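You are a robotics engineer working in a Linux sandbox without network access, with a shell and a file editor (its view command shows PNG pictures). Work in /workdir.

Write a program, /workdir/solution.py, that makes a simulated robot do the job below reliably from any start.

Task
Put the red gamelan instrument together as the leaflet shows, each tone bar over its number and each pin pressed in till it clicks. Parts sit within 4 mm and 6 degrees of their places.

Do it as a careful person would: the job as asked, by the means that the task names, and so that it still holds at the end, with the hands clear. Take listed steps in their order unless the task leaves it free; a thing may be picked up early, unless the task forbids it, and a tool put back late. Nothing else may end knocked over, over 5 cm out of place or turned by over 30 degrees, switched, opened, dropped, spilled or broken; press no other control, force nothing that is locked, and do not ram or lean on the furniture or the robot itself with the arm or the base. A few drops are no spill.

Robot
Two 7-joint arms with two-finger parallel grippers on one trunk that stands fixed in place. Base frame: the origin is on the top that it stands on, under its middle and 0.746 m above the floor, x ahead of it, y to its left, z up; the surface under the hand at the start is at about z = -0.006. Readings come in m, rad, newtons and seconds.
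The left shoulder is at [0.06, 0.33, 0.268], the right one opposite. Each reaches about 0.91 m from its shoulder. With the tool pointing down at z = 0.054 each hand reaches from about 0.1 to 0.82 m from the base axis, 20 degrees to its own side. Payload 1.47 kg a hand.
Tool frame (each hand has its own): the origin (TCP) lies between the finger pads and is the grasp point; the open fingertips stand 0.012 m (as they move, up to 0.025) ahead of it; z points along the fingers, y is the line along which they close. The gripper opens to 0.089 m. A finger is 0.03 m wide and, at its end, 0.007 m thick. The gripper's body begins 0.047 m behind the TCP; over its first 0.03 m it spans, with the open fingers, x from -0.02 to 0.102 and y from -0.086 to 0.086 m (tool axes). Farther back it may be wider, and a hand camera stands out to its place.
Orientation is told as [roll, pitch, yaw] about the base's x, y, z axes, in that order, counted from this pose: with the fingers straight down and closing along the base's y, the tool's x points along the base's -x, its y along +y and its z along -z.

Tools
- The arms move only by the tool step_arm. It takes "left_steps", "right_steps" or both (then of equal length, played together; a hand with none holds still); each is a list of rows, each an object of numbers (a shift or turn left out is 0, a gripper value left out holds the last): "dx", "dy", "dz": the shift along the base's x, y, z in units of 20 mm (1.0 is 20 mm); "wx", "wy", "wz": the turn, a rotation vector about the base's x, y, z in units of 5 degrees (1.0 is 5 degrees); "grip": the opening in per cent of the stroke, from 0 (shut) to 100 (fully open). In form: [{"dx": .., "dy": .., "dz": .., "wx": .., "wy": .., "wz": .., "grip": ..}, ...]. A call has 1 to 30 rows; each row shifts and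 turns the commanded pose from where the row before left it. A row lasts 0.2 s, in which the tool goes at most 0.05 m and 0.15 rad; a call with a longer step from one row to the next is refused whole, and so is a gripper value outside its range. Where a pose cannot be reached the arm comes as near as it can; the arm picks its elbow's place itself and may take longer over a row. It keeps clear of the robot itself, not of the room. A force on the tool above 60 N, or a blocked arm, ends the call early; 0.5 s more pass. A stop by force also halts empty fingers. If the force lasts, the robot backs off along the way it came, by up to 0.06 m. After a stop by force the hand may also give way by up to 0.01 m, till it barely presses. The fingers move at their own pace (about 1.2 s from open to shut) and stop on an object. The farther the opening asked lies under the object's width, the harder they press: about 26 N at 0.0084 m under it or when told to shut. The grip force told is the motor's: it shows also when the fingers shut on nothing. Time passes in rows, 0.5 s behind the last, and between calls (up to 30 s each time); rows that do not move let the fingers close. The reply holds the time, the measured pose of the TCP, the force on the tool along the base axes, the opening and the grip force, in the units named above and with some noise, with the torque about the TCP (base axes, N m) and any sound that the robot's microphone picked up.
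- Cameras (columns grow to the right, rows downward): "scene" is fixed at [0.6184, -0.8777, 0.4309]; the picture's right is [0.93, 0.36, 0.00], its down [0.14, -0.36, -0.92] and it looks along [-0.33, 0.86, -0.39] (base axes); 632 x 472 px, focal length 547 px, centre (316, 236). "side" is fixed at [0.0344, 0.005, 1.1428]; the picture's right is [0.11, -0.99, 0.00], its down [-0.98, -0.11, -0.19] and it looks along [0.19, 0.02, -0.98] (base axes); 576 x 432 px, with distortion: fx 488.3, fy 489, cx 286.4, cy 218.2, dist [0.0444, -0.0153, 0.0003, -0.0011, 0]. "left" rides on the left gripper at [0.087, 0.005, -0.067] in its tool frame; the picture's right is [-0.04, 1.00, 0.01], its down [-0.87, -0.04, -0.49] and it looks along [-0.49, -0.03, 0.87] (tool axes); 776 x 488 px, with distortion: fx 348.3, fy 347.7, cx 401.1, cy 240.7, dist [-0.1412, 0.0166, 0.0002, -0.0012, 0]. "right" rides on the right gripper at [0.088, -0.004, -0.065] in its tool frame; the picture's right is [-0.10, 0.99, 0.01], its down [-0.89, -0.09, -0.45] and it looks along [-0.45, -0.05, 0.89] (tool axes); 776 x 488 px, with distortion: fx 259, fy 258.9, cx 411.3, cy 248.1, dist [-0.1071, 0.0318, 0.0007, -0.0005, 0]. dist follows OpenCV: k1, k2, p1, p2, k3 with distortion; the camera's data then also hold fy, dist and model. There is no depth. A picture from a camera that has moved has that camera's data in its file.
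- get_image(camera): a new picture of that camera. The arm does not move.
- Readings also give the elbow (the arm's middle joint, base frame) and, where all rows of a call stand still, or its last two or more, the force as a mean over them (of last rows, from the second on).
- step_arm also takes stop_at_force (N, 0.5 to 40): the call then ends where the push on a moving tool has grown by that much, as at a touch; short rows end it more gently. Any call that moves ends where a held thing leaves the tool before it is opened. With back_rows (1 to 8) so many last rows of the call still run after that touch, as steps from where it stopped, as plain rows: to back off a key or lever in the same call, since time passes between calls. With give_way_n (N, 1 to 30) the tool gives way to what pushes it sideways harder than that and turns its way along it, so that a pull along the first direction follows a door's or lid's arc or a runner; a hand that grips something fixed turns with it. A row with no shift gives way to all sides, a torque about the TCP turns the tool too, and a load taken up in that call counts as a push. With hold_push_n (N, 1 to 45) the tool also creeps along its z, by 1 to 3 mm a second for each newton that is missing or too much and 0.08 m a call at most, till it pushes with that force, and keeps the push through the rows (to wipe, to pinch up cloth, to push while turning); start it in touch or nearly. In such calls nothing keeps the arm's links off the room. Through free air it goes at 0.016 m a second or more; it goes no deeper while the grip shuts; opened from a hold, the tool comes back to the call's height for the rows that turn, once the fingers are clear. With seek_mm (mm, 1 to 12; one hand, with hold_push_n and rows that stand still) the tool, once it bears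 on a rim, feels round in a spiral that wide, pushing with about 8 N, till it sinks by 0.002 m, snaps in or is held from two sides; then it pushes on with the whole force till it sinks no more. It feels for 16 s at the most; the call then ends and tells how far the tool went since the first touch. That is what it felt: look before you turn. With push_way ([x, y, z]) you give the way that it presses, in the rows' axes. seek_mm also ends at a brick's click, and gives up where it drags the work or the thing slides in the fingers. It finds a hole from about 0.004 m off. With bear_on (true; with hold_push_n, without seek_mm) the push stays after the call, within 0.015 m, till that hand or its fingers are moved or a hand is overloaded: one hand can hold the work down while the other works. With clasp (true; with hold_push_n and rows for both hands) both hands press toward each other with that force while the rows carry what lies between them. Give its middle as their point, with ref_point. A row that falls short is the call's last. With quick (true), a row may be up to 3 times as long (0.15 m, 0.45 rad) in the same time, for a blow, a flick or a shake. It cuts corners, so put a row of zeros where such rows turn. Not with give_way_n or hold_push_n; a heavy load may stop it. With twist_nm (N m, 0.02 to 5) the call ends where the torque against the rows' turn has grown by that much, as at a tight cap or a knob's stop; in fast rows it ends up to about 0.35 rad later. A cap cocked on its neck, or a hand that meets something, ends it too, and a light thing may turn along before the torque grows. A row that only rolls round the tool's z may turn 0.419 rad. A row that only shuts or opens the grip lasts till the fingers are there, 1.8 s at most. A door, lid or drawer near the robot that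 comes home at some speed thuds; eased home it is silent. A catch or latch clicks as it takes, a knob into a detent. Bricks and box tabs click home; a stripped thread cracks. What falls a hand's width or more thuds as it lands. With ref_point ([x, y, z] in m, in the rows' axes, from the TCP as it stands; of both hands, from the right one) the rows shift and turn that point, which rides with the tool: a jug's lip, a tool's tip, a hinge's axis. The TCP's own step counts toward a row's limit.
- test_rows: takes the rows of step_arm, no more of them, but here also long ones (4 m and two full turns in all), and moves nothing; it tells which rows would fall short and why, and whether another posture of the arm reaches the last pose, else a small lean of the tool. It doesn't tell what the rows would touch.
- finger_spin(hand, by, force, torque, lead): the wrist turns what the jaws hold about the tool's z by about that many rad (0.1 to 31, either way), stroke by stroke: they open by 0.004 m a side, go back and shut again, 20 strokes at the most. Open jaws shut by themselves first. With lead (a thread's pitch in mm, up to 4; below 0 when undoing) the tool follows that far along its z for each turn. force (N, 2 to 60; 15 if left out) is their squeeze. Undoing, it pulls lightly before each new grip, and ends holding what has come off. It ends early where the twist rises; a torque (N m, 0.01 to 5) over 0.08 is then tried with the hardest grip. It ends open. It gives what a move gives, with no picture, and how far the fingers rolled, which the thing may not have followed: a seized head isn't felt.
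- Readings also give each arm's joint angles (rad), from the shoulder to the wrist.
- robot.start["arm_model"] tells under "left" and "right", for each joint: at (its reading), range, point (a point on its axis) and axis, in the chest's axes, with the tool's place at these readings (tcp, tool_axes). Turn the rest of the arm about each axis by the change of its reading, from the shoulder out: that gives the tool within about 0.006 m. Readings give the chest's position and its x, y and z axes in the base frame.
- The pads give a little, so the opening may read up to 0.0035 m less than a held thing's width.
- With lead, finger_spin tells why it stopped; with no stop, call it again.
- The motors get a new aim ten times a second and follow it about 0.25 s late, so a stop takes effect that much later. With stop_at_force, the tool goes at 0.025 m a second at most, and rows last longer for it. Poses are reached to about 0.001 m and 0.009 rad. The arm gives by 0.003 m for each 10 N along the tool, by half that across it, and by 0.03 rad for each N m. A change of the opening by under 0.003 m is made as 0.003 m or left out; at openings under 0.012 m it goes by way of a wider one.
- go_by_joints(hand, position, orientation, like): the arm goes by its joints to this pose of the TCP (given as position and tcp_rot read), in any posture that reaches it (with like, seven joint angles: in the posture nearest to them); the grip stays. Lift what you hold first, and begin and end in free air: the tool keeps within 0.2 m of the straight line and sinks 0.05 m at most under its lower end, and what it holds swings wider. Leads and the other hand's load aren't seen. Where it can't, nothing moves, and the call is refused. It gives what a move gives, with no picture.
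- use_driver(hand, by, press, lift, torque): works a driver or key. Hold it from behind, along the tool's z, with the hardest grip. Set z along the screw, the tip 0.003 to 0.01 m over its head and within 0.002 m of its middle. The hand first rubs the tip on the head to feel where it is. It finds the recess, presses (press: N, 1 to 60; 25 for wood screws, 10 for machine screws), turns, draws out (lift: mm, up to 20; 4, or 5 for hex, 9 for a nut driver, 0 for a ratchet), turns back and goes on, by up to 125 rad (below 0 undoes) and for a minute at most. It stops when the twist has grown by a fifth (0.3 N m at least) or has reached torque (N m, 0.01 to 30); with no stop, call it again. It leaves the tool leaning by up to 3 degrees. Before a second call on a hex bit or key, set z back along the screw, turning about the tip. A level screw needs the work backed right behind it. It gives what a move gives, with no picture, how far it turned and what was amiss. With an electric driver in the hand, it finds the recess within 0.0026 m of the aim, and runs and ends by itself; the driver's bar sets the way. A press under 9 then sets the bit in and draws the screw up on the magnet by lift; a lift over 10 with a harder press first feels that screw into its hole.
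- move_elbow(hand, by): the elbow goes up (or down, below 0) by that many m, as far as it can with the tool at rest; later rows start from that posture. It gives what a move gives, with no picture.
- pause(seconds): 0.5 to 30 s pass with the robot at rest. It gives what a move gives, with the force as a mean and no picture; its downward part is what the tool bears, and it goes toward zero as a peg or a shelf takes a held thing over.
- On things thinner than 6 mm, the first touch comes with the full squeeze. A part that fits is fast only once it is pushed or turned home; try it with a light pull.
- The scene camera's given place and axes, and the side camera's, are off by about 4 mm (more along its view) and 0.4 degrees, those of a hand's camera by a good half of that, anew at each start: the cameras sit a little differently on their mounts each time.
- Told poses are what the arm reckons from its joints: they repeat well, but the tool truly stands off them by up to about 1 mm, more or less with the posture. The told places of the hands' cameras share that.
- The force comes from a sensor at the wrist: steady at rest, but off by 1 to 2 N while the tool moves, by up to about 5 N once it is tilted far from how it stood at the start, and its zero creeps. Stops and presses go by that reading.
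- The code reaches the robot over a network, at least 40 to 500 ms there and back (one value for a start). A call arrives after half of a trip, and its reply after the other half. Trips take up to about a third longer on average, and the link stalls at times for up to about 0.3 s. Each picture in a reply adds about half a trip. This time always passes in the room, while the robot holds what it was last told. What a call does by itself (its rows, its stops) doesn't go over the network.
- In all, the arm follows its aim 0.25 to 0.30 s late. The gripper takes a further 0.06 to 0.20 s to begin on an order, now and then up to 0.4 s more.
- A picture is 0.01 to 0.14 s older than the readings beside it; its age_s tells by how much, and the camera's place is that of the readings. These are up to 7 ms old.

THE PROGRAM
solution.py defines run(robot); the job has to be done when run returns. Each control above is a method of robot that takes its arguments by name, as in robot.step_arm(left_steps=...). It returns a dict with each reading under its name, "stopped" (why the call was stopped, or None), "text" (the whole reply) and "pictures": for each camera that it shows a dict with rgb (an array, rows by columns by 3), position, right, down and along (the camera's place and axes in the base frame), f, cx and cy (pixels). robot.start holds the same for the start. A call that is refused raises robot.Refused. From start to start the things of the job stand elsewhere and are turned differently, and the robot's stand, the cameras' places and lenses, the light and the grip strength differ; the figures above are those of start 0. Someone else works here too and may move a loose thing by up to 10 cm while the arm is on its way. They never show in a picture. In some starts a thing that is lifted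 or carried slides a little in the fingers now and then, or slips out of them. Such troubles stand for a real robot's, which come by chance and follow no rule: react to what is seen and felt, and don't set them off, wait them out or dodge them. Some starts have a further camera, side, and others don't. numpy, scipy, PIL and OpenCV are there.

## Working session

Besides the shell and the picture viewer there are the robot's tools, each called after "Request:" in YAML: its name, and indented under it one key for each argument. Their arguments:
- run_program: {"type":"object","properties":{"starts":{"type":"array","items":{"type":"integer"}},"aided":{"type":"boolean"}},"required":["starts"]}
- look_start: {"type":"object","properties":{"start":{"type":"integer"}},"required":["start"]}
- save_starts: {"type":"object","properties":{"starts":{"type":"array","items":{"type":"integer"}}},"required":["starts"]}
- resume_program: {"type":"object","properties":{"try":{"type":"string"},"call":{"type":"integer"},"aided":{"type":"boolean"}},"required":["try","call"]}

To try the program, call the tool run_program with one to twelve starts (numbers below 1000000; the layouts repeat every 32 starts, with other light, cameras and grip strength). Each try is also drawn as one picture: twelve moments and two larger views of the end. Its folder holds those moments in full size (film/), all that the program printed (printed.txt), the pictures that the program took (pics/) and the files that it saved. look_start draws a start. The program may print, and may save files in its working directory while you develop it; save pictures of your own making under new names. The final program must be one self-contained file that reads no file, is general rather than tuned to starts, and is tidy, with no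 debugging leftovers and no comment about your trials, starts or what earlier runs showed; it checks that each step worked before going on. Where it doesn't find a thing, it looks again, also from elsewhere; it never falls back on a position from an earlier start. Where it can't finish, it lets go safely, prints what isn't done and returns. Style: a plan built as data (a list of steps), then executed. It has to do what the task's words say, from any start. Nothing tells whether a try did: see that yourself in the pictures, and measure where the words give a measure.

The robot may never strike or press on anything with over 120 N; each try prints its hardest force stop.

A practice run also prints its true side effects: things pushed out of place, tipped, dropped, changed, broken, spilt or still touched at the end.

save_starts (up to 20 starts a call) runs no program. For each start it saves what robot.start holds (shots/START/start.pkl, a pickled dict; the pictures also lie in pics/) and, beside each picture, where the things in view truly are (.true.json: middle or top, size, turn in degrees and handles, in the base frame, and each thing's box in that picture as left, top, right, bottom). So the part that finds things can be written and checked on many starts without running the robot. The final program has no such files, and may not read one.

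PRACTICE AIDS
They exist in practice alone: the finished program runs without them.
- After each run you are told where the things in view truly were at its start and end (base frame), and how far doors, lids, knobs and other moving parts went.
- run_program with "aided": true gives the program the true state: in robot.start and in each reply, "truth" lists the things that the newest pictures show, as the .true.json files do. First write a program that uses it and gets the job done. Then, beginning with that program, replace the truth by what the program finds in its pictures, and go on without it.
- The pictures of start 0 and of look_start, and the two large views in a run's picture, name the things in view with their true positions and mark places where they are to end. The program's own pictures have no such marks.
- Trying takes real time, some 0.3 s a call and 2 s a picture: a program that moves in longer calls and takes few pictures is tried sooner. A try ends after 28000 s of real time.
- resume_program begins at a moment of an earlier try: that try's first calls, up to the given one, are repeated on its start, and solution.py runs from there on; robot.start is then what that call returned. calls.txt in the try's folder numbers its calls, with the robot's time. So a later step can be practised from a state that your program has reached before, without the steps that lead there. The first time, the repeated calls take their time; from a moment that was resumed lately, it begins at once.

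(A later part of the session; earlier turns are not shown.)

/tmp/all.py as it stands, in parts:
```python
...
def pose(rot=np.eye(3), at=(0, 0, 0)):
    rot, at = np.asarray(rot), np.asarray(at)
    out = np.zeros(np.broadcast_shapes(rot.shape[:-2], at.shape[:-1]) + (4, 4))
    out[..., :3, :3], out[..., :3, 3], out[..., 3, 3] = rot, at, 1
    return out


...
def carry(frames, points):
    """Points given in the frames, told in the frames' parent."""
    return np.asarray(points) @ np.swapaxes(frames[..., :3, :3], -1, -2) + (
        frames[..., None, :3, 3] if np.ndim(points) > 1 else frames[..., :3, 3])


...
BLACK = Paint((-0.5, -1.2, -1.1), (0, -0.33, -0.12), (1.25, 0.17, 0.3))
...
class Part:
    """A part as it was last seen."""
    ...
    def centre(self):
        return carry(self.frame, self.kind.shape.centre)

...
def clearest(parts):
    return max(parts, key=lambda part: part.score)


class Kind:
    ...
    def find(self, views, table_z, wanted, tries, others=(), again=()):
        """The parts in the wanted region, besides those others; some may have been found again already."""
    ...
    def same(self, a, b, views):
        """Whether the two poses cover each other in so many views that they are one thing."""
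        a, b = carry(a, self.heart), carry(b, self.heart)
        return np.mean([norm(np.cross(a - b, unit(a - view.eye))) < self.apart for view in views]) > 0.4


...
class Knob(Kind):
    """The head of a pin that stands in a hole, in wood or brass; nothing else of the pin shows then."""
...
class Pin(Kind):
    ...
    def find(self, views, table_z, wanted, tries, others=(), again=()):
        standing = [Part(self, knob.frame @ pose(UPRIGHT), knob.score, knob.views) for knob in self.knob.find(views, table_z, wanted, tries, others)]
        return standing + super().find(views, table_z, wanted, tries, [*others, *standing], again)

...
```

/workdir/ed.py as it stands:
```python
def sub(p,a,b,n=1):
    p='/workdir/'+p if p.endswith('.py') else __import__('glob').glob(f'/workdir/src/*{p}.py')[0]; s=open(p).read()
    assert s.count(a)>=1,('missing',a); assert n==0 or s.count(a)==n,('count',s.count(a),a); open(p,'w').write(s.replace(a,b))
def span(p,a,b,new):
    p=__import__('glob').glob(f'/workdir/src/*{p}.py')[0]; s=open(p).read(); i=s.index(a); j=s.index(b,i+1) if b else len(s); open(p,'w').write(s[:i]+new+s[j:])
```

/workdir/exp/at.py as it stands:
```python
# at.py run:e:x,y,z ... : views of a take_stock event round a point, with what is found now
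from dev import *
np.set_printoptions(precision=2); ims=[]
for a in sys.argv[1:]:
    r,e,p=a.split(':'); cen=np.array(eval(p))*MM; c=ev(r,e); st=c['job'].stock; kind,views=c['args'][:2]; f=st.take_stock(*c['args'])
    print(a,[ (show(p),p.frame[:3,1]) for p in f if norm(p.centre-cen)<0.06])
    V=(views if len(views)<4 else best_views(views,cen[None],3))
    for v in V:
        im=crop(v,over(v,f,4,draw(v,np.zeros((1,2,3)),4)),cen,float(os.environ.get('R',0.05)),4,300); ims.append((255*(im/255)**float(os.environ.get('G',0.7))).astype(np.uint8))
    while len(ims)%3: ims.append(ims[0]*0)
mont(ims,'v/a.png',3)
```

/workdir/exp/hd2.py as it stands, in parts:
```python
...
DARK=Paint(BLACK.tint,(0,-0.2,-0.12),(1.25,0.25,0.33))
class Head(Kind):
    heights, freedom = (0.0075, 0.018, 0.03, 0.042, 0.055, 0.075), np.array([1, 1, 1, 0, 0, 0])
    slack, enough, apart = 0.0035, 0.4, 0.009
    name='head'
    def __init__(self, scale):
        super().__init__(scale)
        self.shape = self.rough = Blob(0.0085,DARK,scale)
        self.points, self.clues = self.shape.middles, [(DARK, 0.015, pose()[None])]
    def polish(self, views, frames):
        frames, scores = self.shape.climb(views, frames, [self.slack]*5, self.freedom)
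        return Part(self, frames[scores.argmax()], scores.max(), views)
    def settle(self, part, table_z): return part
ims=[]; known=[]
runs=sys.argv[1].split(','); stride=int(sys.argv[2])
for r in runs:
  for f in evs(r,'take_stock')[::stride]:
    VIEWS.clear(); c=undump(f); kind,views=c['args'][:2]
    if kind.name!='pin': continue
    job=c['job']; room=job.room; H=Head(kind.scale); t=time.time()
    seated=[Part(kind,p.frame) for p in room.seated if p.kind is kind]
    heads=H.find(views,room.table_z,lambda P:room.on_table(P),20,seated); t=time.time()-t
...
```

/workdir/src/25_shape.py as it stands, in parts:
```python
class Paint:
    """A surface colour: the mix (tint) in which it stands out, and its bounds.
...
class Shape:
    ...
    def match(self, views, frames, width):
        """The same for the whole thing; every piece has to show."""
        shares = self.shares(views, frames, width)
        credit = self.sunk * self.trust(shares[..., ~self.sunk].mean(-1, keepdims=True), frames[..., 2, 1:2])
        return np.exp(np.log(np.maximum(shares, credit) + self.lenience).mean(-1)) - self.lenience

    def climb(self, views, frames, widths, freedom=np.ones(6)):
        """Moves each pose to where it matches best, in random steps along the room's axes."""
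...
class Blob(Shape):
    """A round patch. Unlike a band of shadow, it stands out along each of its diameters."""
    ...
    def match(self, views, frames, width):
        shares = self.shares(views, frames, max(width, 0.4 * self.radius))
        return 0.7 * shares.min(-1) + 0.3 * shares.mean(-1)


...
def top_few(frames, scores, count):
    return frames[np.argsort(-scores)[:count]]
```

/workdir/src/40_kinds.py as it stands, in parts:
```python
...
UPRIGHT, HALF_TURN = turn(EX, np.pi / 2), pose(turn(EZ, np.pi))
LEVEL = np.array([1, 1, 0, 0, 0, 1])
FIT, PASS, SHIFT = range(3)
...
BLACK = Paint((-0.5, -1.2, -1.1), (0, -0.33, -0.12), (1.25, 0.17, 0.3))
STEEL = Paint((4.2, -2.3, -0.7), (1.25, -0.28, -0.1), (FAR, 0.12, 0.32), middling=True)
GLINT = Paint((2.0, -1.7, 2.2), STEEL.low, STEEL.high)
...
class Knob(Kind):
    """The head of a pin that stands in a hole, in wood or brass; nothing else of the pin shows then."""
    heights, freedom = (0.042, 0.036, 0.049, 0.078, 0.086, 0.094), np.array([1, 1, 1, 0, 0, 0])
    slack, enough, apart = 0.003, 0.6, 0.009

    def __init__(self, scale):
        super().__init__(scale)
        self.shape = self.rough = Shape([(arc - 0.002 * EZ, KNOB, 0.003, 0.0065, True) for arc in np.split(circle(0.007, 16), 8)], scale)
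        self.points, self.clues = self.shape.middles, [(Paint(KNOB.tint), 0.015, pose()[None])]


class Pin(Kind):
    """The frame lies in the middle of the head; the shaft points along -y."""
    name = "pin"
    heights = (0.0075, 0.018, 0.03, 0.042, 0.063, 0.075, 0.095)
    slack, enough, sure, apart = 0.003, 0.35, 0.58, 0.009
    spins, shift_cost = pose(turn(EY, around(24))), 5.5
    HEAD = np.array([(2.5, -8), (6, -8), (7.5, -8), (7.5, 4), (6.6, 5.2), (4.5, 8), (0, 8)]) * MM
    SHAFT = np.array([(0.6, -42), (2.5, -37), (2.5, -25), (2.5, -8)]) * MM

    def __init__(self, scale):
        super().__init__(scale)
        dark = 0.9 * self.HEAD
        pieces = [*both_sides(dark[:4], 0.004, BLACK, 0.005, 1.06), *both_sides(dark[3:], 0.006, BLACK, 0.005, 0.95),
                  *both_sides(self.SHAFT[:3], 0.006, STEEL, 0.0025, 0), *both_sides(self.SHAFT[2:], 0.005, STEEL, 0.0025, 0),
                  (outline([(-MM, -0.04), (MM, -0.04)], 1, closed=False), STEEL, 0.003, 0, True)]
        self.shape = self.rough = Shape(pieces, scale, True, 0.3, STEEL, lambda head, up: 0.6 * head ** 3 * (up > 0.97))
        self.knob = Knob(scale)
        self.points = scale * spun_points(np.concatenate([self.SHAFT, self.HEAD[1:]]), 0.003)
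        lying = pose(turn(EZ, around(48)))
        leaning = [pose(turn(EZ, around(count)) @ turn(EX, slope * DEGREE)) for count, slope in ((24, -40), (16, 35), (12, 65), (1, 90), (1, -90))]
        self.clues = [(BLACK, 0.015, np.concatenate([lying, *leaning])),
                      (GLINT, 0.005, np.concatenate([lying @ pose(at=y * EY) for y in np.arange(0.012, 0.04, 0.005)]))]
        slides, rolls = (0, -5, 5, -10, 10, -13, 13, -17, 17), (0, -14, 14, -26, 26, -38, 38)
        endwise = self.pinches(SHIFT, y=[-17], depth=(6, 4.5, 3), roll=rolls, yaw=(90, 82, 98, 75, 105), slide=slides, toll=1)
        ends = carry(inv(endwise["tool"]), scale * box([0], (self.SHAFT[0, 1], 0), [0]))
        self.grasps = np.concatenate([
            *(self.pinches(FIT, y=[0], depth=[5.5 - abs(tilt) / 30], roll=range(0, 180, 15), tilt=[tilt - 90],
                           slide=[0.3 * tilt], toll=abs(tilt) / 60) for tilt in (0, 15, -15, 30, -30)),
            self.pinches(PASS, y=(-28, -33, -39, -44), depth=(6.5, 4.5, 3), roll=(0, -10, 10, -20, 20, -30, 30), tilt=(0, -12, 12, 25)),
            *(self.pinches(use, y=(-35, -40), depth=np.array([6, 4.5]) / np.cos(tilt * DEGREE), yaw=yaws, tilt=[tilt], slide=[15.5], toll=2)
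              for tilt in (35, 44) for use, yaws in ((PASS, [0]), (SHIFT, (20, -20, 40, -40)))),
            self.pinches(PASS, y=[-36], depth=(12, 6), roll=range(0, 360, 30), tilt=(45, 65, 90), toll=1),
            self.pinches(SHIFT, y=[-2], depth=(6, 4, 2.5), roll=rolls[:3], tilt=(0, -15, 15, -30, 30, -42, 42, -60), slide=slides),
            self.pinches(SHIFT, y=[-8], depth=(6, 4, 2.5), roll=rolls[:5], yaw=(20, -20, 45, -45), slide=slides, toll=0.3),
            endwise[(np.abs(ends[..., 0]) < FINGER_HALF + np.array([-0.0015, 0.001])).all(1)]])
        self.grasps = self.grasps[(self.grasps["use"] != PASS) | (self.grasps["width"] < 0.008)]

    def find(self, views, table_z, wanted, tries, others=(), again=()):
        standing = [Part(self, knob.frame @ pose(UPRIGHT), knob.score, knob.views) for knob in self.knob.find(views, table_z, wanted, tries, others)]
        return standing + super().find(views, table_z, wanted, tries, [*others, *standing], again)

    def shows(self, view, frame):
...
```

```bash
cd /workdir && sed -n 140,155p src/40_kinds.py; cat src/20_view.py src/80_planner.py
```

```text
                kept.append(part)
        return kept[len(others):]

    def settle(self, part, table_z):
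        """The part laid level and, if it is about that low, on the table, provided that its pictures agree."""
        upward = np.abs(part.frame[2, :3]) == np.abs(part.frame[2, :3]).max()
        up = part.frame[:3, :3] @ (upward * np.sign(part.frame[2, :3]))
        frame = pose(turn(unit(np.cross(up, EZ)), np.arccos(min(up[2], 1))), part.centre) @ shifted(part.frame, -part.centre)
        gap = carry(frame, self.points)[:, 2].min() - table_z
        lies = abs(gap) < 0.007
        spread = np.r_[np.where(upward & lies, 1e-5, 0.003), np.where(upward, 0.1, 1e-5)]
        frame, _ = self.shape.fit(part.views, shifted(frame, -gap * lies * EZ), spread)
        score = self.shape.match(part.views, frame, 0.002)
        agrees = score > part.score - (0.1 if lies or up[2] > 0.99 else 0.02)
        return Part(self, frame, max(score, part.score), part.views) if agrees else part

# --------------------------------------------------------------------------
# Pictures, and fitting shapes to them
# --------------------------------------------------------------------------

RED, GREEN, BLUE = np.eye(3)


def pick(image, pixels):
    """The image's values at the pixels, interpolated."""
    flat = pixels.reshape(-1, 2).astype(np.float32)
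    padded = np.resize(flat, (len(flat) // 512 + 1, 512, 2))
    values = cv2.remap(image, padded, None, cv2.INTER_LINEAR, borderMode=cv2.BORDER_REPLICATE)
    return values.reshape((-1,) + image.shape[2:])[:len(flat)].reshape(pixels.shape[:-1] + image.shape[2:])


class View:
    """A picture with its camera, and how far it sees before a known solid or ball is in the way."""

    def __init__(self, camera, picture, solids, balls):
        self.camera = camera
        self.rgb = cv2.GaussianBlur(picture["rgb"].astype(np.float32), (0, 0), 0.6)
        self.log = np.log(self.rgb + 12)
        self.size = np.array(self.rgb.shape[1::-1])
        self.frame = pose(axes(picture["along"], picture["right"]), picture["position"])
        self.focal = np.array([picture["f"], picture.get("fy", picture["f"])])
        self.centre = np.array([picture["cx"], picture["cy"]])
        self.lens = picture.get("dist", np.zeros(5))
        r2 = np.arange(0, 6, 0.02)
        self.rim = r2[np.cumprod(1 + 3 * self.lens[0] * r2 + 5 * self.lens[1] * r2 ** 2 > 0.25) > 0][-1]
        self.fan = self.rays(np.stack(np.meshgrid(*(np.arange(1.5, n + 4, 4) for n in self.size)), -1))
        along = self.fan @ (balls[:, :3] - self.eye).T
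        chord = along ** 2 - norm(balls[:, :3] - self.eye) ** 2 + balls[:, 3] ** 2
        self.depth = np.where((chord > 0) & (along > 0), along - np.sqrt(np.abs(chord)), FAR).min(-1)
        self.block(solids)

    def correct(self, fix, gains):
        self.frame, self.fan = self.frame @ fix, self.fan @ (self.frame @ fix @ inv(self.frame))[:3, :3].T
        self.log = np.log(self.rgb * np.float32(gains) + 12)

    def block(self, solids):
        for solid in solids:
            self.depth = np.minimum(self.depth, solid.hit(self.eye, self.fan))

    @property
    def eye(self):
        return self.frame[:3, 3]

    def bend(self, xy):
        k1, k2, p1, p2, k3 = self.lens
        x, y = xy[..., 0], xy[..., 1]
        r2 = x * x + y * y
        gain = 1 + r2 * (k1 + r2 * (k2 + r2 * k3)) + 2 * (p1 * y + p2 * x)
        return np.stack([x * gain + p2 * r2, y * gain + p1 * r2], -1)

    def project(self, points):
        local = (points - self.eye) @ self.frame[:3, :3]
        xy = local[..., :2] / np.maximum(local[..., 2:], 1e-4)
        inside = (xy * xy).sum(-1, keepdims=True) < self.rim
        return np.where(inside, self.bend(xy * inside) * self.focal + self.centre, -1e3)

    def rays(self, pixels):
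        xy = want = (np.asarray(pixels) - self.centre) / self.focal
        for _ in range(20):
            xy = np.clip(xy + want - self.bend(xy), -2.5, 2.5)
        return unit(xy @ self.frame[:3, :2].T + self.frame[:3, 2])

    def at_height(self, pixels, z):
        rays = self.rays(pixels)
        return self.eye + rays * ((z - self.eye[2]) / np.minimum(rays[..., 2], -1e-3))[..., None]

    def sees(self, points, pixels=None):
        pixels = self.project(points) if pixels is None else pixels
        within = np.clip(pixels, 4, self.size - 5)
        cells = within.astype(int) // 4
        return (within == pixels).all(-1) & (norm(points - self.eye) < self.depth[cells[..., 1], cells[..., 0]] + 0.008)

    def colour(self, points):
        return pick(self.log, self.project(points))


def outline(corners, step, closed=True):
    """Short segments (n, 2, 3) along a polygon in the plane z = 0; its inside lies to their left."""
    corners = np.c_[np.asarray(corners, float), np.zeros(len(corners))]
    segments = []
    for a, b in zip(corners, np.roll(corners, -1, 0)[:len(corners) - (not closed)]):
        points = np.linspace(a, b, max(round(norm(b - a) / step), 1) + 1)
        segments.append(np.stack([points[:-1], points[1:]], 1))
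    return np.concatenate(segments)


def rectangle(half_x, half_y, step):
    return outline([(-half_x, -half_y), (half_x, -half_y), (half_x, half_y), (-half_x, half_y)], step)


def circle(radius, count):
    return outline(radius / np.cos(np.pi / count) * heading(around(count))[:, :2], 1.0)


def find_edges(view, segments, tints, reach):
    """For each segment: the nearest clear edge within reach (pixels), its normal and a weight.

    A segment's tint is the mix of colours that is higher inside.
    """
    ends = view.project(segments)
    normal = unit(ends[:, 1] - ends[:, 0])[:, ::-1] * [-1, 1]
    steps = np.arange(-reach - 1.5, reach + 1.6, 0.5)
    profile = np.sqrt(pick(view.rgb, ends.mean(1)[:, None] + steps[:, None] * normal[:, None]) + 20)
    change = profile[:, :-4] - profile[:, 4:]
    agrees = (unit(change / profile[:, 2:-2]) * unit(tints)[:, None]).sum(-1)
    strength = norm(change) * np.clip(0.15 + agrees, 0, 0.7)
    before, at, after = strength[:, :-2], strength[:, 1:-1], strength[:, 2:]
    peaks = at * (at >= before) * (at > after)
    best = np.arange(len(at)), np.argmax(peaks * np.exp(-0.7 * (steps[3:-3] / reach) ** 2), 1)
    offset = steps[3:-3][best[1]] + 0.25 * (after - before)[best] / np.maximum((2 * at - before - after)[best], 1e-6)
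    weight = np.clip(peaks[best] - 0.2, 0, 1) * view.sees(segments.mean(1))
    return ends.mean(1) + (offset * (weight > 0))[:, None] * normal, normal, weight


def fit_edges(views, model, tints, spread, reaches):
    """Fits model(params, view), which gives segments, to the pictures' edges.

    The params start at zero and are expected within spread. Returns them, and the share of the
    segments in sight that lie on an edge.
    """
    spread = np.asarray(spread, float)
    params = np.zeros(len(spread))
    for reach in reaches:
        misses, slopes, weights = [], [], []
        for view in views:
            edges, normal, weight = find_edges(view, model(params, view), tints, reach)
            trials = [params, *(params + np.diag(1e-3 * spread))]
            pixels = view.project(np.array([model(trial, view).mean(1) for trial in trials]))
            miss = ((edges - pixels) * normal).sum(-1)
            misses.append(miss[0])
            slopes.append((miss[0] - miss[1:]).T * 1e3)
            weights.append(weight * (np.abs(miss[0] - miss[1:]).max(0) < 0.5))
        miss, slope, weight = (np.concatenate(v) for v in (misses, slopes, weights))
        step = np.zeros(len(spread))
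        for width in np.geomspace(reach, 0.2 * reach + 0.1, 6):
            weighted = slope.T * weight / (1 + ((miss - slope @ step) / width) ** 2) ** 2
            step = np.linalg.solve(weighted @ slope + np.eye(len(step)), weighted @ miss - params / spread)
        params = params + step * spread
    in_sight = sum(view.sees(model(params, view).mean(1)).sum() for view in views)
    return params, np.sum((weight > 0.1) & (np.abs(miss - slope @ step) < 1)) / max(in_sight, 8)


# --------------------------------------------------------------------------
# Choosing grasps and postures. Costs of NEVER or more rule an option out.
# --------------------------------------------------------------------------

NEVER, STANDOFF, LEAST_OPENING, COLUMN_BERTH, LANE = 1000.0, 0.05, 0.0125, 0.115, 0.047
Way = namedtuple("Way", "cost hand grasp opening postures")
Goal = namedtuple("Goal", "cost tool postures")
Meeting = namedtuple("Meeting", "cost grasp postures")


def backed(tools, by):
    return tools @ pose(at=-by * EZ)


def lean(tools):
    return np.arccos(np.clip(-tools[..., 2, 2], -1, 1))


def eased(width, margin=0.004):
    """The opening that leaves a margin on each side of this width."""
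    return np.clip(width + 2 * margin, LEAST_OPENING, STROKE)


def cheapest(options, default=None):
    return min(options, key=lambda option: option[0], default=default)


def hands_gap(*grasps):
    """The gap between two hands, each given by its pose and by the width that it grips."""
    hands = [(tool, eased(width, 0.006)) for tool, width in grasps]
    gap = ball_gap(*(place_balls(tool, hand_balls(opening)[6:]) for tool, opening in hands))
    for (tool, opening), (other, other_opening) in itertools.permutations(hands):
        points = carry(inv(other) @ tool, hand_points(np.array([opening]))[0])
        gap = min(gap, *(Solid(corners).distance(points).min() for corners in hand_boxes(other_opening, 0)))
    return gap


class Planner:
    def __init__(self, body, room, stock):
        self.body, self.room, self.stock = body, room, stock
        self.misses, self.rests = [], []

    def missed(self, part):
        """How many tries at this part have failed."""
        return sum(norm(miss[:3, 3] - part.points).min() < 0.036 for miss in self.misses) if part else 0

    def crowding(self, tools, openings, part=None, clutter=None):
        """The cost of how near the hand comes to the table and to all things but the part; each miss widens the berth."""
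        points, middle = carry(tools, hand_points(openings)), tools[:, :3, 3].mean(0)

        def clearance(parts):
            others = cloud(other for other in parts if other is not part)
            gap, short = finger_clearance(carry(inv(tools), others[norm(others - middle) < 0.09]), openings)
            return np.minimum(gap, KDTree(others).query(points, distance_upper_bound=0.02)[0].min(1) - MM), short

        arms = self.body.arms.values()
        solids = [solid for solid in self.room.fixtures + sum((arm.foot for arm in arms), []) if solid.distance(middle) < 0.14]
        balls = [ball for ball in np.concatenate([MAST] + [arm.column for arm in arms]) if norm(ball[:3] - middle) < 0.16]
        (seated, loose), shorts = zip(clearance(self.room.seated), clearance(self.stock.believed))
        fixed = np.min([seated] + [solid.distance(points).min(1) for solid in solids]
                       + [norm(points - ball[:3]).min(1) - ball[3] for ball in balls], 0)
        wood = clutter.distance(points).min(1) - 0.002 * self.missed(part) if clutter else FAR
        floor = points[..., 2].min(1) - self.room.table_z
        return (NEVER * ((fixed < -MM) | (floor < 0.3 * MM)) + 4 * np.exp(-np.maximum(fixed, -MM) / 0.002)
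                + 5 * np.exp(-np.maximum(loose, 0) / 0.0015) + (np.maximum(*shorts) / 0.003) ** 2
                + np.interp(wood / MM, (-12, -6, -3, 0, 3, 10), (26, 16, 7, 2, 0.6, 0)))

    def descents(self, hand, tools, standoffs, load=None):
        """Postures for coming down by way of the standoffs to the tool poses, and their costs."""
        postures, good = self.body.reach(hand, [self.body.hover(standoffs, load), standoffs, tools], low=True)
        span = np.min([norm(tools[:, :2, 3] - arm.shoulder[:2]) for arm in self.body.arms.values()], 0)
        strain = 500 * np.maximum(COLUMN_BERTH - span, 0) + 4 * np.maximum(np.abs(postures[:, -1, 6]) - 2.4, 0)
        return postures, NEVER * ~good + 0.1 * self.body.effort(hand, postures) + 1.5 * lean(tools) + strain

    def landing(self, hand, kind, tool_in_part, width, seat):
        """The best way for a hand that holds a part like this to bring it down on the seat."""
        tools = seat @ kind.spins @ tool_in_part
        tools = tools[lean(tools) <= max(lean(tools).min(), 0.6)]
        postures, costs = self.descents(hand, tools, shifted(tools, STANDOFF * EZ), Part(kind, inv(tool_in_part)))
        costs = costs + self.crowding(tools, np.full(len(tools), eased(width)))
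        costs = costs + isinstance(kind, Pin) * np.abs(tools[:, :3, 0] @ self.room.trough[:3, 0])
        return Goal(costs.min(), tools[costs.argmin()], postures[costs.argmin()])

    def fittings(self, hand, kind, seat, square_to=EX):
        """The grasps, closing square to that line, with which the hand gets a part to the seat; each with its landing."""
        grasps = kind.grasps[kind.grasps["use"] == FIT]
        askew = np.abs(grasps["tool"][:, :3, 1] @ square_to)
        for grasp in sorted(grasps[askew < askew.min() + 0.01], key=lambda grasp: grasp["cost"]):
            goal = self.landing(hand, kind, grasp["tool"], grasp["width"], seat)
            if goal.cost < NEVER:
                yield grasp, goal

    def meeting(self, giver, kind, tool_in_part, width, seat):
        """The grasp with which the other hand takes the part over, and both hands' postures for that."""
        body, taker = self.body, OTHER[giver]
        fittings = ((grasp, goal) for grasp, goal in self.fittings(taker, kind, seat, tool_in_part[:3, 1])
                    if hands_gap((tool_in_part, width), (grasp["tool"], grasp["width"])) > MM)
        places = box((0.3, 0.38), (-0.1, 0, 0.1), self.room.table_z + np.array([0.185, 0.22, 0.28]))
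        turns, options = pose(Rotation.random(4000, body.random).as_matrix()), [(NEVER, Meeting(NEVER, None, None))]
        for grasp, goal in itertools.islice(fittings, 2):
            holds = {giver: tool_in_part, taker: grasp["tool"]}
            ease = sum((turns @ hold)[:, :3, 2] @ ((0.15, -0.6, -0.8) * SIDE[hand]) for hand, hold in holds.items())
            frames = shifted(top_few(turns, ease, 30)[:, None], places).reshape(-1, 4, 4)
            costs, postures = np.linspace(0, 0.5, len(frames)) + 10 * frames[:, 2, 3] + goal.cost, {}
            for hand, hold in holds.items():
                postures[hand], good = body.reach(hand, [backed(frames @ hold, STANDOFF), frames @ hold])
                costs += NEVER * ~good + 0.3 * body.effort(hand, postures[hand]) + 3 * (postures[hand][..., 5].min(1) < -0.2)
            for hand in holds:
                links, other = body.bulk(hand, postures[hand][:, 1])[:, :13], body.bulk(OTHER[hand], postures[OTHER[hand]][:, 1])
                costs += NEVER * (ball_gap(links, other) < 0.02)
            postures = {hand: q[costs.argmin()] for hand, q in postures.items()}
            options.append((costs.min(), Meeting(grasp["cost"] + goal.cost, grasp, postures)))
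        return cheapest(options)[1]

    def pickups(self, part, use, clutter):
        """The ways to pick the part up for that use, the best first."""
        grasps = part.kind.grasps[part.kind.grasps["use"] == use]
        grasps = np.repeat(grasps[lean(part.frame @ grasps["tool"]) < 0.8], 2)
        tools, snug = part.frame @ grasps["tool"], np.arange(len(grasps)) % 2
        openings = eased(grasps["width"], np.where(snug, 0.003, 0.006))
        costs, ways = grasps["cost"] + 0.4 * snug, []
        for miss in self.misses:
            turned = np.minimum(angle_between(tools, miss), angle_between(tools, miss @ HALF_TURN))
            costs += 2.5 * np.exp(-(norm(tools[:, :3, 3] - miss[:3, 3]) / 0.015) ** 2 - (turned / 0.4) ** 2)
        for batch in np.array_split(np.argsort(costs + 1.5 * lean(tools)), len(costs) // 400 + 1):
            bound = min([way.cost + 5 * (use == FIT) + 0.5 for way in ways], default=NEVER)
            if len(batch) and costs[batch].min() < bound:
                costs[batch] += self.crowding(tools[batch], openings[batch], part, clutter)
            batch = batch[costs[batch] < bound]
            for hand in HANDS if len(batch) else []:
                postures, extra = self.descents(hand, tools[batch], backed(tools[batch], STANDOFF))
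                ways += [Way(costs[k] + more, hand, grasps[k], openings[k], q) for k, more, q in zip(batch, extra, postures) if more < NEVER]
        return sorted(ways, key=lambda way: way.cost)

    def choose(self, part, seat, clutter):
        """The best way to pick the part up so that it gets to the seat, or at least to a better place."""
        best, uses = Way(NEVER, *[None] * 4), [(FIT, 0, 120), (PASS, 0.5, 6)] * (seat is not None)
        shifts = len(self.rests) * any(norm(rest - part.centre) < 0.09 for rest in self.rests)
        for use, trouble, tries in [*uses, (SHIFT, part.kind.shift_cost + 3 * shifts, 1)]:
            patience = dict.fromkeys(HANDS, tries)
            for way in self.pickups(part, use, clutter) if trouble < best.cost else []:
                cost, hold = way.cost + trouble, (way.hand, part.kind, way.grasp["tool"], way.grasp["width"], seat)
                if cost < best.cost and patience[way.hand] > 0:
                    onward = 0 if use == SHIFT else (self.landing if use == FIT else self.meeting)(*hold).cost
                    patience[way.hand] -= 1 if onward >= NEVER else 6
                    if onward < NEVER:
                        best = cheapest([best, way._replace(cost=cost + min(onward, 4))])
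        return best

    def wedging(self, part, clutter):
        """The hand, and its goal, for getting shut fingers between the trough and a long block that hems the part in."""
        trough, side = self.room.trough, TROUGH_HALF[1] * self.room.scale
        x, y, _ = carry(inv(trough), part.centre)
        feet = trough @ pose(at=box(x + np.linspace(-0.06, 0.06, 7), [side], [self.room.table_z - trough[2, 3]]))
        feet = feet[(clutter.distance(carry(feet, box((-0.045, 0, 0.045), [LANE], [0.012]))) < 0).all(1)]
        if not (0 < y - side < LANE and len(feet)):
            return None, Goal(NEVER, None, None)
        out, up, yaw, slant = combos(np.arange(9, 26, 1.5) * MM, (0.004, 0.017), around(4), (0.04, -0.13, -0.26))
        tips = feet[:, None] @ pose(turn(EX, slant) @ turn(EZ, yaw) @ TOOL_DOWN, np.c_[0 * out, out, up])
        tools = backed(tips.reshape(-1, 4, 4), tip_reach(0))
        toppling = np.tile(100 * up - 25 * slant, len(feet))
        costs, options = self.crowding(tools, np.zeros(len(tools)), None, clutter) + toppling, []
        for hand in HANDS:
            postures, extra = self.descents(hand, tools, backed(tools, STANDOFF))
            best = np.argmin(costs + extra)
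            options.append((hand, Goal((costs + extra)[best], tools[best], postures[best])))
        return min(options, key=lambda option: option[1].cost)

    def resting_place(self, hand, load, attitude):
        """Where to set a load down, with the tool in that attitude: on the bare table, in reach of both hands."""
        tips = hand_points(np.array([self.body.opening(hand)]))[0]
        lowest = carry(pose(attitude), np.concatenate([load.points, tips]))[:, 2].min()
        tools = level_poses(np.arange(0.1, 0.7, 0.02), np.arange(-0.7, 0.7, 0.025), self.room.table_z - lowest, range(0, 360, 20))
        tools = tools @ pose(attitude)
        footprint = np.concatenate([load.points[::len(load.points) // 30], box((-0.02, 0.02), (-0.035, 0, 0.035), [0.02])])
        room = self.stock.elbow_room(carry(tools, footprint)).min(1)
        spans = np.array([norm(tools[:, :2, 3] - arm.shoulder[:2]) for arm in self.body.arms.values()])
        costs = 0.08 / (room + MM) + 2 * spans.max(0) + np.minimum(60 * np.maximum(np.abs(spans - 0.46) - 0.21, 0), 4).sum(0)
        costs += 2 * norm(tools[:, :2, 3] - self.body.tool(hand)[:2, 3])
        costs += NEVER * ((room < 0.004) | (np.abs(spans[HANDS.index(hand)] - 0.46) > 0.26))
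        for shunned in [MAST[5], *self.rests]:
            costs += 3 * np.exp(-(norm(tools[:, :2, 3] - shunned[:2]) / 0.1) ** 2)
        best = np.argsort(costs)[np.unique(np.geomspace(200, 8000, 1500).astype(int)) - 200]
        postures, extra = self.descents(hand, tools[best], shifted(tools[best], STANDOFF * EZ), load)
        costs = costs[best] + extra
        return Goal(costs.min(), tools[best][costs.argmin()], postures[costs.argmin()])
```

```bash
cd /workdir && cat tap.py build.py; sed -n 1,60p src/00_geometry.py
```

```text
# ======================= development tap (never in the final file) =======================
import pickle, time, os, sys, io, traceback, types
np.set_printoptions(precision=1, suppress=True, linewidth=200)
G = globals(); D = types.SimpleNamespace(n=0, t=0, log=None, job=None, plan=None, ev=0, truth=None, t0=time.time())
def say(*a):
    if D.log: print(f"[{D.n} {D.t:.0f}s]", *a, file=D.log, flush=True)
    else: print(*a)
class Pk(pickle.Pickler):
    def persistent_id(self, o):
        if isinstance(o, View): return ('view', o.path, o.frame.tolist(), getattr(o, 'gains', None), o.depth.astype(np.float16).tobytes())
        if isinstance(o, Kind): return ('kind', o.name, float(o.scale))
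        if isinstance(o, Tap): return ('robot',)
        if isinstance(o, Step): return ('step', o.task, float(o.kind.scale))
        if isinstance(o, (Way, Goal, Step, Meeting)): return ('tuple', type(o).__name__, tuple(o))
        if isinstance(o, type) and G.get(o.__name__) is o and o.__name__ in OWN: return ('class', o.__name__)
OWN = 'Part Room Body Stock Planner Job Arm Solid Clutter'.split()
KINDS, VIEWS = {}, {}
def plan_of(scale):
    if scale not in KINDS: KINDS[scale] = _build_plan(scale)
    return KINDS[scale]
_build_plan = build_plan
def build_plan(scale): return plan_of(float(scale))
class Un(pickle.Unpickler):
    def persistent_load(self, p):
        if p[0] == 'view':
            if p[1] not in VIEWS:
                cam, pic = pickle.load(open(p[1], 'rb')); pic['rgb'] = cv2.imdecode(pic['rgb'], 1)
                v = View.__new__(View); _view_init(v, cam, pic, [], MAST[:1]); v.path = p[1]; v.raw = pic['rgb']
                v.correct(inv(v.frame) @ np.array(p[2]), np.ones(3) if p[3] is None else p[3])
                v.depth = np.frombuffer(p[4], np.float16).astype(float).reshape(v.depth.shape); VIEWS[p[1]] = v
            return VIEWS[p[1]]
        if p[0] == 'kind': return next(s.kind for s in plan_of(p[2]) if s.kind.name == p[1])
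        if p[0] == 'step': return next(s for s in plan_of(p[2]) if s.task == p[1])
        if p[0] == 'tuple': return G[p[1]](*p[2]) if len(p[2]) == len(G[p[1]]._fields) else p[2]
        return G[p[1]] if p[0] == 'class' else None
def dump(o, f):
    import gzip
    with gzip.open(f, 'wb', 1) as h: Pk(h).dump(o)
def undump(f):
    import gzip
    return Un(gzip.open(f, 'rb')).load()
_view_init, _correct = View.__init__, View.correct
def view_init(self, camera, picture, solids, balls):
    _view_init(self, camera, picture, solids, balls)
    if D.log:
        self.path = f'{D.dir}/v{D.n}.pkl'; pickle.dump((camera, dict(picture, rgb=cv2.imencode('.png', picture['rgb'], [cv2.IMWRITE_PNG_COMPRESSION, 1])[1])), open(f'd/v{D.n}.pkl', 'wb'))
def correct(self, fix, gains): self.gains = np.array(gains).tolist(); _correct(self, fix, gains)
View.__init__, View.correct = view_init, correct
class Halt(BaseException): pass
class Tap:
    def __init__(s, robot): s.robot, s.start, s.Refused = robot, robot.start, robot.Refused
    def __getattr__(s, name):
        def f(**k):
            D.n += 1
            try: r = getattr(s.robot, name)(**k)
            except s.Refused as e: say('REFUSED', name, k.get('hand'), D.job.body.joints(k.get('hand', 'left')).round(2).tolist(), np.round(k.get('like', []), 2).tolist(), e); raise
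            if r.get('truth'): D.truth = r['truth']
            if name == 'get_image':
                for h, load in (D.job.body.loads.items() if hasattr(D.job, 'stock') and r.get('truth') else []):
                    if load and h == k['camera']:
                        T = D.job.body.tool(h); mid = {'pin': (0, -17, 0), 'scroll': (-12.5, 25, 0)}.get(load.kind.name, (0, 0, 0)); c = carry(T @ load.frame, np.array(mid) * MM * load.kind.scale)
                        t = min(r['truth'], key=lambda t: norm(t['centre'] - c))
                        if norm(t['centre'] - c) < 0.05: say('   . HELD', load.kind.name, (t['centre'] - c) @ T[:3, :3] * 1e3, 'tilt', t.get('tilt'))
                return r
            D.t = r['time']; h = k.get('hand') or ('left' if 'left_steps' in k else 'right')
            extra = {a: b for a, b in r.items() if not a.startswith(('left', 'right', 'chest', 'head')) and a not in ('time', 'text', 'pictures', 'truth') and b}
            rows = k.get(h + '_steps', [])
            d = np.sum([[w.get(a, 0) * 20 for a in ('dx', 'dy', 'dz')] for w in rows], 0) if rows else ''
            say('   .', h[0], name[:2], d, *[f'{a[:9]}={b}' for a, b in k.items() if np.isscalar(b) and a != 'hand'], 'p', np.array(r[h + '_position']) * 1e3, 'F', np.array(r[h + '_contact_force']),
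                f"w {r[h + '_gripper_width'] * 1e3:.1f}", *['TOUCH' if 'as much as was asked' in str(b) else f'{a}: {b}' for a, b in extra.items() if not a.startswith(('stopped ', 'stops so'))])
            if name == 'go_by_joints':
                q = np.array(r[h + '_joint angles']); B = D.job.body; A = B.arms[h]
                print(D.n, h, *B.joints(h), *np.round(k['like'], 3), *q, round(A.outreach(np.array([k['like']]))[0], 3), round(B.gap(h, q[None])[0], 3), round(r['time'] - B.now['time'], 2), file=open('joints.txt', 'a'))
            if extra: print(D.n, r['text'], file=open('texts.txt', 'a'))
            if D.t > OPT.get('until', 1e9): raise Halt
            return r
        return f
def tw(f): return np.r_[f[:3, 3] * 1e3, np.degrees(Rotation.from_matrix(f[:3, :3]).as_rotvec())]
def show(o):
    if isinstance(o, Part): return f'<{o.kind.name} {o.centre * 1e3} {o.score:.2f}>'
    if isinstance(o, Way): return f'Way({o.cost:.1f} {o.hand} ' + (f"use {o.grasp['use']} c {o.grasp['cost']:.1f} w {o.grasp['width'] * 1e3:.0f} o {o.opening * 1e3:.0f})" if o.hand else ')')
    if isinstance(o, Goal): return f'Goal({o.cost:.1f} lean {np.degrees(lean(o.tool)):.0f})'
    if isinstance(o, Step): return o.task
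    if isinstance(o, Kind): return o.name
    if isinstance(o, (list, tuple)): return ' '.join(filter(None, map(show, o)))
    if isinstance(o, (str, bool, np.bool_)): return str(o)
    if isinstance(o, float): return f'{o:.4g}'
    return ''
def watch(cls, name, save=False, before=None, after=None):
    if not hasattr(cls, name): return
    inner = getattr(cls, name)
    def f(self, *a, **k):
        tag = ''
        if save and D.log: D.ev += 1; tag = f'e{D.ev}'; dump(dict(job=D.job, args=a, n=D.n, truth=D.truth), f'd/{tag}_{name}.gz')
        pre = before(self, *a) if before else None; t = time.process_time(); A = show(a)
        if name in ('carry_out', 'pick_up', 'hand_over', 'insert', 'press', 'set_down'): say('>>', name, tag, A)
        try: r = inner(self, *a, **k)
        except Setback as e: say('!!', name, tag, e); raise
        if name not in ('carry_out', 'pick_up', 'hand_over', 'insert', 'press', 'set_down'):
            say(name, tag, A, '->', after(self, pre, r, *a) if after else show(r), f'({time.process_time() - t:.1f}s)')
        return r
    setattr(cls, name, f)
def install():
    for n in ('carry_out', 'pick_up', 'hand_over', 'insert', 'set_down', 'make_room'): watch(Job, n, True)
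    watch(Job, 'press'); watch(Stock, 'take_stock', True); watch(Planner, 'choose', True); watch(Stock, 'sits', True); watch(Kind, 'seen_near', False, None, lambda s, p, r, v, f: None if r is None else tw(inv(f) @ r))
    watch(Job, 'measure_load', True, lambda s, h, *a: s.body.loads[h].frame, lambda s, p, r, h, *a: f'{tw(pose(at=-0.018 * EZ) @ s.body.loads[h].frame @ inv(p) @ pose(at=0.018 * EZ))}')
    watch(Room, 'trough_drift', False, None, lambda s, p, r, *a: tw(inv(s.trough) @ r @ s.trough))
    watch(Room, 'follow_trough', False, lambda s, *a: s.trough, lambda s, p, r, *a: tw(inv(p) @ s.trough))
_run, _job_init = run, Job.__init__
def job_init(self, robot): D.job = self; _job_init(self, robot)
Job.__init__ = job_init
def run(robot):
    os.makedirs('d', exist_ok=True); D.log = open('log.txt', 'w'); D.dir = '/workdir/runs/' + os.path.basename(os.getcwd()) + '/d'; install(); tap = Tap(robot)
    say(os.getcwd())
    try:
        if OPT.get('resume'):
            c = undump(OPT['resume'].replace('@', os.path.basename(os.getcwd()).split('start')[-1])); job = D.job = c['job']; job.body.robot = tap; job.__dict__.setdefault('begun', set()); D.n = c['n']
            job.body.call('pause', seconds=0.5)
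            if OPT.get('code'): exec(OPT["code"], dict(G, job=job, c=c, plan=build_plan(job.room.scale), robot=tap))
            else: job.execute(build_plan(job.room.scale))
        else:
            if OPT.get('only'):
                ex = Job.execute; Job.execute = lambda s, plan: ex(s, [plan[int(k)] for k in OPT['only'].split(',')])
            _run(tap)
    except Halt: print('halted')
    except Exception: traceback.print_exc(file=D.log); D.log.flush(); print(traceback.format_exc()[-600:]); dump(dict(job=D.job, n=D.n), 'd/crash.gz')
    import resource
    print(f'real {time.time() - D.t0:.0f} cpu {time.process_time():.0f} sim {D.t:.0f} calls {D.n} MB {resource.getrusage(0).ru_maxrss // 1000}')
"""python3 build.py [final] [key=value ...]   (dev options: until=sim s, resume=checkpoint, code=file)"""
import glob,sys,os
src=''.join(open(f).read() for f in sorted(glob.glob('/workdir/src/*.py')))
if 'final' not in sys.argv:
    opt=dict(a.split('=',1) for a in sys.argv[1:])
    if 'until' in opt: opt['until']=float(opt['until'])
    if 'code' in opt: opt['code']=open(opt['code']).read()
    if 'resume' in opt: opt['resume']=os.path.abspath(opt['resume'])
    src+=f'\nOPT = {opt!r}\n'+open('/workdir/tap.py').read()
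compile(src,'solution.py','exec'); open('/workdir/solution.py','w').write(src); print(len(src.splitlines()),'lines')
import itertools
from collections import Counter, namedtuple
from contextlib import suppress

import cv2
import numpy as np
from scipy import ndimage
from scipy.spatial import ConvexHull, KDTree
from scipy.spatial.transform import Rotation

MM, DEGREE, FAR = 0.001, np.pi / 180, 9.0
HANDS = ("left", "right")
OTHER = {"left": "right", "right": "left"}
EX, EY, EZ = np.eye(3)


class Setback(Exception):
    """A step did not work out; it may be tried again. This uses up so many of its attempts."""
    attempts = 1


class Missing(Setback):
    """A part was not found anywhere on the table."""
    attempts = 4


class Slip(Setback):
    """A part has left the hand that held it."""


class NoWay(Setback):
    """An arm cannot get to where it was to go."""


# --------------------------------------------------------------------------
# Geometry. Poses are 4 x 4 matrices; all helpers take stacks of them, too.
# --------------------------------------------------------------------------

def norm(v):
    return np.linalg.norm(v, axis=-1)


def unit(v):
    v = np.asarray(v, float)
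    return v / np.maximum(norm(v), 1e-12)[..., None]


def pose(rot=np.eye(3), at=(0, 0, 0)):
    rot, at = np.asarray(rot), np.asarray(at)
    out = np.zeros(np.broadcast_shapes(rot.shape[:-2], at.shape[:-1]) + (4, 4))
    out[..., :3, :3], out[..., :3, 3], out[..., 3, 3] = rot, at, 1
    return out


def inv(frames):
    return np.linalg.inv(frames)


def carry(frames, points):
    """Points given in the frames, told in the frames' parent."""
```

```bash
cd /workdir && cat > /tmp/e.py <<'EOF'
from ed import *
sub('kinds','''STEEL = Paint(''','''DARK = Paint(BLACK.tint, (0, -0.2, -0.12), (1.25, 0.25, 0.33))
STEEL = Paint(''')
sub('kinds','''LEVEL = np.array([1, 1, 0, 0, 0, 1])''','''LEVEL, UNTURNED = np.array([1, 1, 0, 0, 0, 1]), np.array([1, 1, 1, 0, 0, 0])''')
sub('kinds','''(0.042, 0.036, 0.049, 0.078, 0.086, 0.094), np.array([1, 1, 1, 0, 0, 0])''','''(0.042, 0.036, 0.049, 0.078, 0.086, 0.094), UNTURNED''')
sub('kinds','''class Pin(Kind):
''','''class Head(Kind):
    """The head of a loose pin whose shaft is hidden or in the dark."""
    heights, freedom = (0.0075, 0.018, 0.03, 0.042, 0.055, 0.075), UNTURNED
    slack, enough, apart = 0.0035, 0.45, 0.009

    def __init__(self, scale):
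        super().__init__(scale)
        self.shape = self.rough = Blob(0.0085, DARK, scale)
        self.points, self.clues = self.shape.middles, [(DARK, 0.015, pose()[None])]

    def polish(self, views, frames):
        frames, scores = self.shape.climb(views, frames, [self.slack] * 5, self.freedom)
        return Part(self, frames[scores.argmax()], scores.max() * (len(views) > 2), views)

    def settle(self, part, table_z):
        return part


class Pin(Kind):
''')
sub('kinds','''        self.knob = Knob(scale)
''','''        self.knob, self.head, self.tumbles = Knob(scale), Head(scale), pose(Rotation.random(600, 0).as_matrix())
''')
sub('kinds','''        return standing + super().find(views, table_z, wanted, tries, [*others, *standing], again)
''','''        pins = standing + super().find(views, table_z, wanted, tries, [*others, *standing], again)
        for head in self.head.find(views, table_z, wanted, tries, [*others, *(pin for pin in pins if pin.score > self.sure)]):
            rivals = [pin for pin in pins if self.same(pin.frame, head.frame, head.views)]
            pins = [pin for pin in pins if pin not in rivals] + [self.grown_from(head, rivals, table_z)]
        return pins

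    def grown_from(self, head, rivals, table_z):
        """The likeliest pin with this head, whose own clearness counts in its favour."""
        frames = head.frame @ self.tumbles
        frames = frames[carry(frames, self.shape.middles)[..., 2].min(1) > min(table_z - 0.003, head.centre[2] - 0.012)]
        frames = top_few(frames, self.shape.match(head.views, frames, self.slack), 6)
        pin = clearest(rivals + [self.polish(head.views, frame[None]) for frame in frames])
        return Part(self, pin.frame, max(pin.score, (pin.score + head.score) / 2 + 0.03), head.views)
''')
EOF
PYTHONPATH=. python3 /tmp/e.py; time ./py exp/at.py 026_start64:141:560,339,0 026_start64:150:560,339,0 026_start74:102:513,-32,21 026_start74:107:513,-32,21; grep -n 'take_stock' runs/026_start64/log.txt | sed -n '30,70p' | cut -c1-150
```

```text
026_start64:141:560,339,0 [('<pin [561.41 337.58   1.99] 0.54>', array([0.91, 0.42, 0.  ]))]
026_start64:150:560,339,0 [('<pin [562.76 338.95   7.06] 0.54>', array([ 0.87,  0.36, -0.32]))]
026_start74:102:513,-32,21 [('<pin [525.66 -14.44   5.2 ] 0.81>', array([-0.14,  0.99, -0.  ])), ('<pin [519.15 -33.85   5.2 ] 0.44>', array([-0.38, -0.93,  0.  ])), ('<pin [515.29 -31.63  21.59] 0.65>', array([-0.6 , -0.05,  0.8 ])), ('<pin [520.07 -15.4    8.38] 0.52>', array([-0.43,  0.86,  0.27]))]
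026_start74:107:513,-32,21 [('<pin [525.46 -14.53   5.2 ] 0.87>', array([-0.15,  0.99, -0.  ])), ('<pin [520.83 -45.88   5.2 ] 0.45>', array([-0.37, -0.93, -0.  ])), ('<pin [513.73 -29.27  22.9 ] 0.56>', array([-0.65,  0.13,  0.75]))]
698:[671 1287s] take_stock e119 pin 0.07 ->  (2.9s)
718:[706 1342s] take_stock e120 pin -> <pin [410.7  49.5   2. ] 0.56> <pin [ 77.5 267.7   2. ] 0.44> <pin [ 2.8 59.5 74. ] 0.42> <pin [-25.1 313.8   2
723:[713 1372s] take_stock e121 pin 0.07 -> <pin [411.1  47.4   2. ] 0.56> (2.2s)
749:[738 1429s] take_stock e126 pin 0.07 -> <pin [106.4 -77.3   2. ] 0.89> (2.1s)
794:[779 1507s] take_stock e132 pin 0.07 -> <pin [ 74.  263.9  10.8] 0.39> (1.7s)
800:[787 1522s] take_stock e133 pin 0.07 ->  (1.2s)
806:[795 1535s] take_stock e134 pin 0.07 ->  (1.7s)
810:[801 1543s] take_stock e135 pin 0.07 -> <pin [  51.1 -269.3    2. ] 0.37> (2.2s)
832:[838 1605s] take_stock e136 pin -> <pin [  80.8 -267.1   13.8] 0.41> <pin [  36.8 -268.6   25.1] 0.41> <pin [-17.4 305.4  26.7] 0.40> <pin [ 45.  
836:[844 1632s] take_stock e137 pin 0.07 -> <pin [  36.3 -270.    27.4] 0.39> <pin [  69.3 -269.     2. ] 0.37> (1.7s)
841:[851 1642s] take_stock e138 pin 0.07 -> <pin [-19.7 315.6   2. ] 0.37> (1.7s)
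845:[857 1651s] take_stock e139 pin 0.07 -> <pin [ 64.8 389.8   2. ] 0.42> <pin [ 90.  383.6   2. ] 0.35> (1.7s)
850:[864 1660s] take_stock e140 pin 0.07 -> <pin [  51.9 -269.1    2. ] 0.41> (2.5s)
854:[870 1671s] take_stock e141 pin 0.07 -> <pin [561.4 337.6   2. ] 0.43> <pin [561.3 248.7   2. ] 0.36> (2.2s)
859:[877 1684s] take_stock e142 pin 0.07 -> <pin [560.5 339.8   2. ] 0.37> (2.1s)
863:[883 1694s] take_stock e143 pin 0.07 -> <pin [ 73.2 390.1   2. ] 0.41> (1.5s)
867:[889 1702s] take_stock e144 pin 0.07 ->  (2.1s)
884:[921 1747s] take_stock e145 pin -> <pin [ 115.9 -267.6    2. ] 0.45> <pin [ 85.3 383.2   2. ] 0.42> <pin [116.  267.2   2. ] 0.42> <pin [-27.3 320
888:[927 1770s] take_stock e146 pin 0.07 -> <pin [  49.6 -269.2    2. ] 0.36> (2.1s)
892:[933 1780s] take_stock e147 pin 0.07 -> <pin [ 85.4 382.3   2. ] 0.40> <pin [ 67.5 390.2   2. ] 0.40> (1.6s)
898:[941 1792s] take_stock e148 pin 0.07 ->  (1.5s)
902:[947 1802s] take_stock e149 pin 0.07 ->  (1.0s)
906:[953 1810s] take_stock e150 pin 0.07 -> <pin [561.2 339.    2. ] 0.42> (1.4s)
911:[960 1819s] take_stock e151 pin 0.07 ->  (1.2s)
917:[968 1831s] take_stock e152 pin 0.07 ->  (1.0s)
921:[974 1839s] take_stock e153 pin 0.07 -> <pin [  71.3 -269.1    2. ] 0.39> <pin [  36.9 -274.4    2. ] 0.37> (2.4s)
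945:[1013 1899s] take_stock e154 pin -> <pin [ 116.1 -267.3    2. ] 0.42> <pin [ 54.1 241.6  57.7] 0.38> <pin [734.4 256.4   2. ] 0.37> <pin [  75.2 -
949:[1019 1916s] take_stock e155 pin 0.07 ->  (1.3s)
950:[1019 1916s] take_stock e156 pin 0.2 -> <pin [  18.6 -285.6   71.9] 0.40> (1.8s)
954:[1025 1927s] take_stock e157 pin 0.07 -> <pin [  69.  -268.7    2. ] 0.39> (1.4s)
958:[1031 1936s] take_stock e158 pin 0.07 -> <pin [  72.9 -268.4    2. ] 0.37> (1.6s)
963:[1038 1948s] take_stock e159 pin 0.07 ->  (1.5s)
968:[1045 1960s] take_stock e160 pin 0.07 ->  (0.6s)
991:[1083 2014s] take_stock e161 pin -> <pin [ 20.3 405.   43.7] 0.43> <pin [-20.9 315.   14.9] 0.42> <pin [589.9 270.8   2. ] 0.41> <pin [  73.1 -272
995:[1089 2036s] take_stock e162 pin 0.07 -> <pin [ 70.6 389.9   2. ] 0.43> (1.3s)
1004:[1096 2046s] take_stock e166 pin 0.07 -> <pin [ -8.2 347.7  14.1] 0.36> (1.7s)
1009:[1103 2058s] take_stock e167 pin 0.07 ->  (1.1s)
1013:[1109 2065s] take_stock e168 pin 0.07 -> <pin [ 67.6 391.4   2. ] 0.42> (1.7s)
1017:[1115 2073s] take_stock e169 pin 0.07 -> <pin [  34.7 -274.6    2. ] 0.38> <pin [  42.6 -268.1    2. ] 0.37> (1.8s)
1038:[1151 2125s] take_stock e170 pin -> <pin [  20.3 -228.2   62.1] 0.45> <pin [  81.3 -268.1    0.8] 0.43> <pin [ 82.9 383.9   2. ] 0.41> <pin [591.
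1042:[1157 2148s] take_stock e171 pin 0.07 -> <pin [  54.6 -264.8    7.3] 0.41> <pin [  34.1 -275.8    2. ] 0.35> (1.5s)
real	0m13.413s
user	0m12.167s
sys	0m1.103s
```

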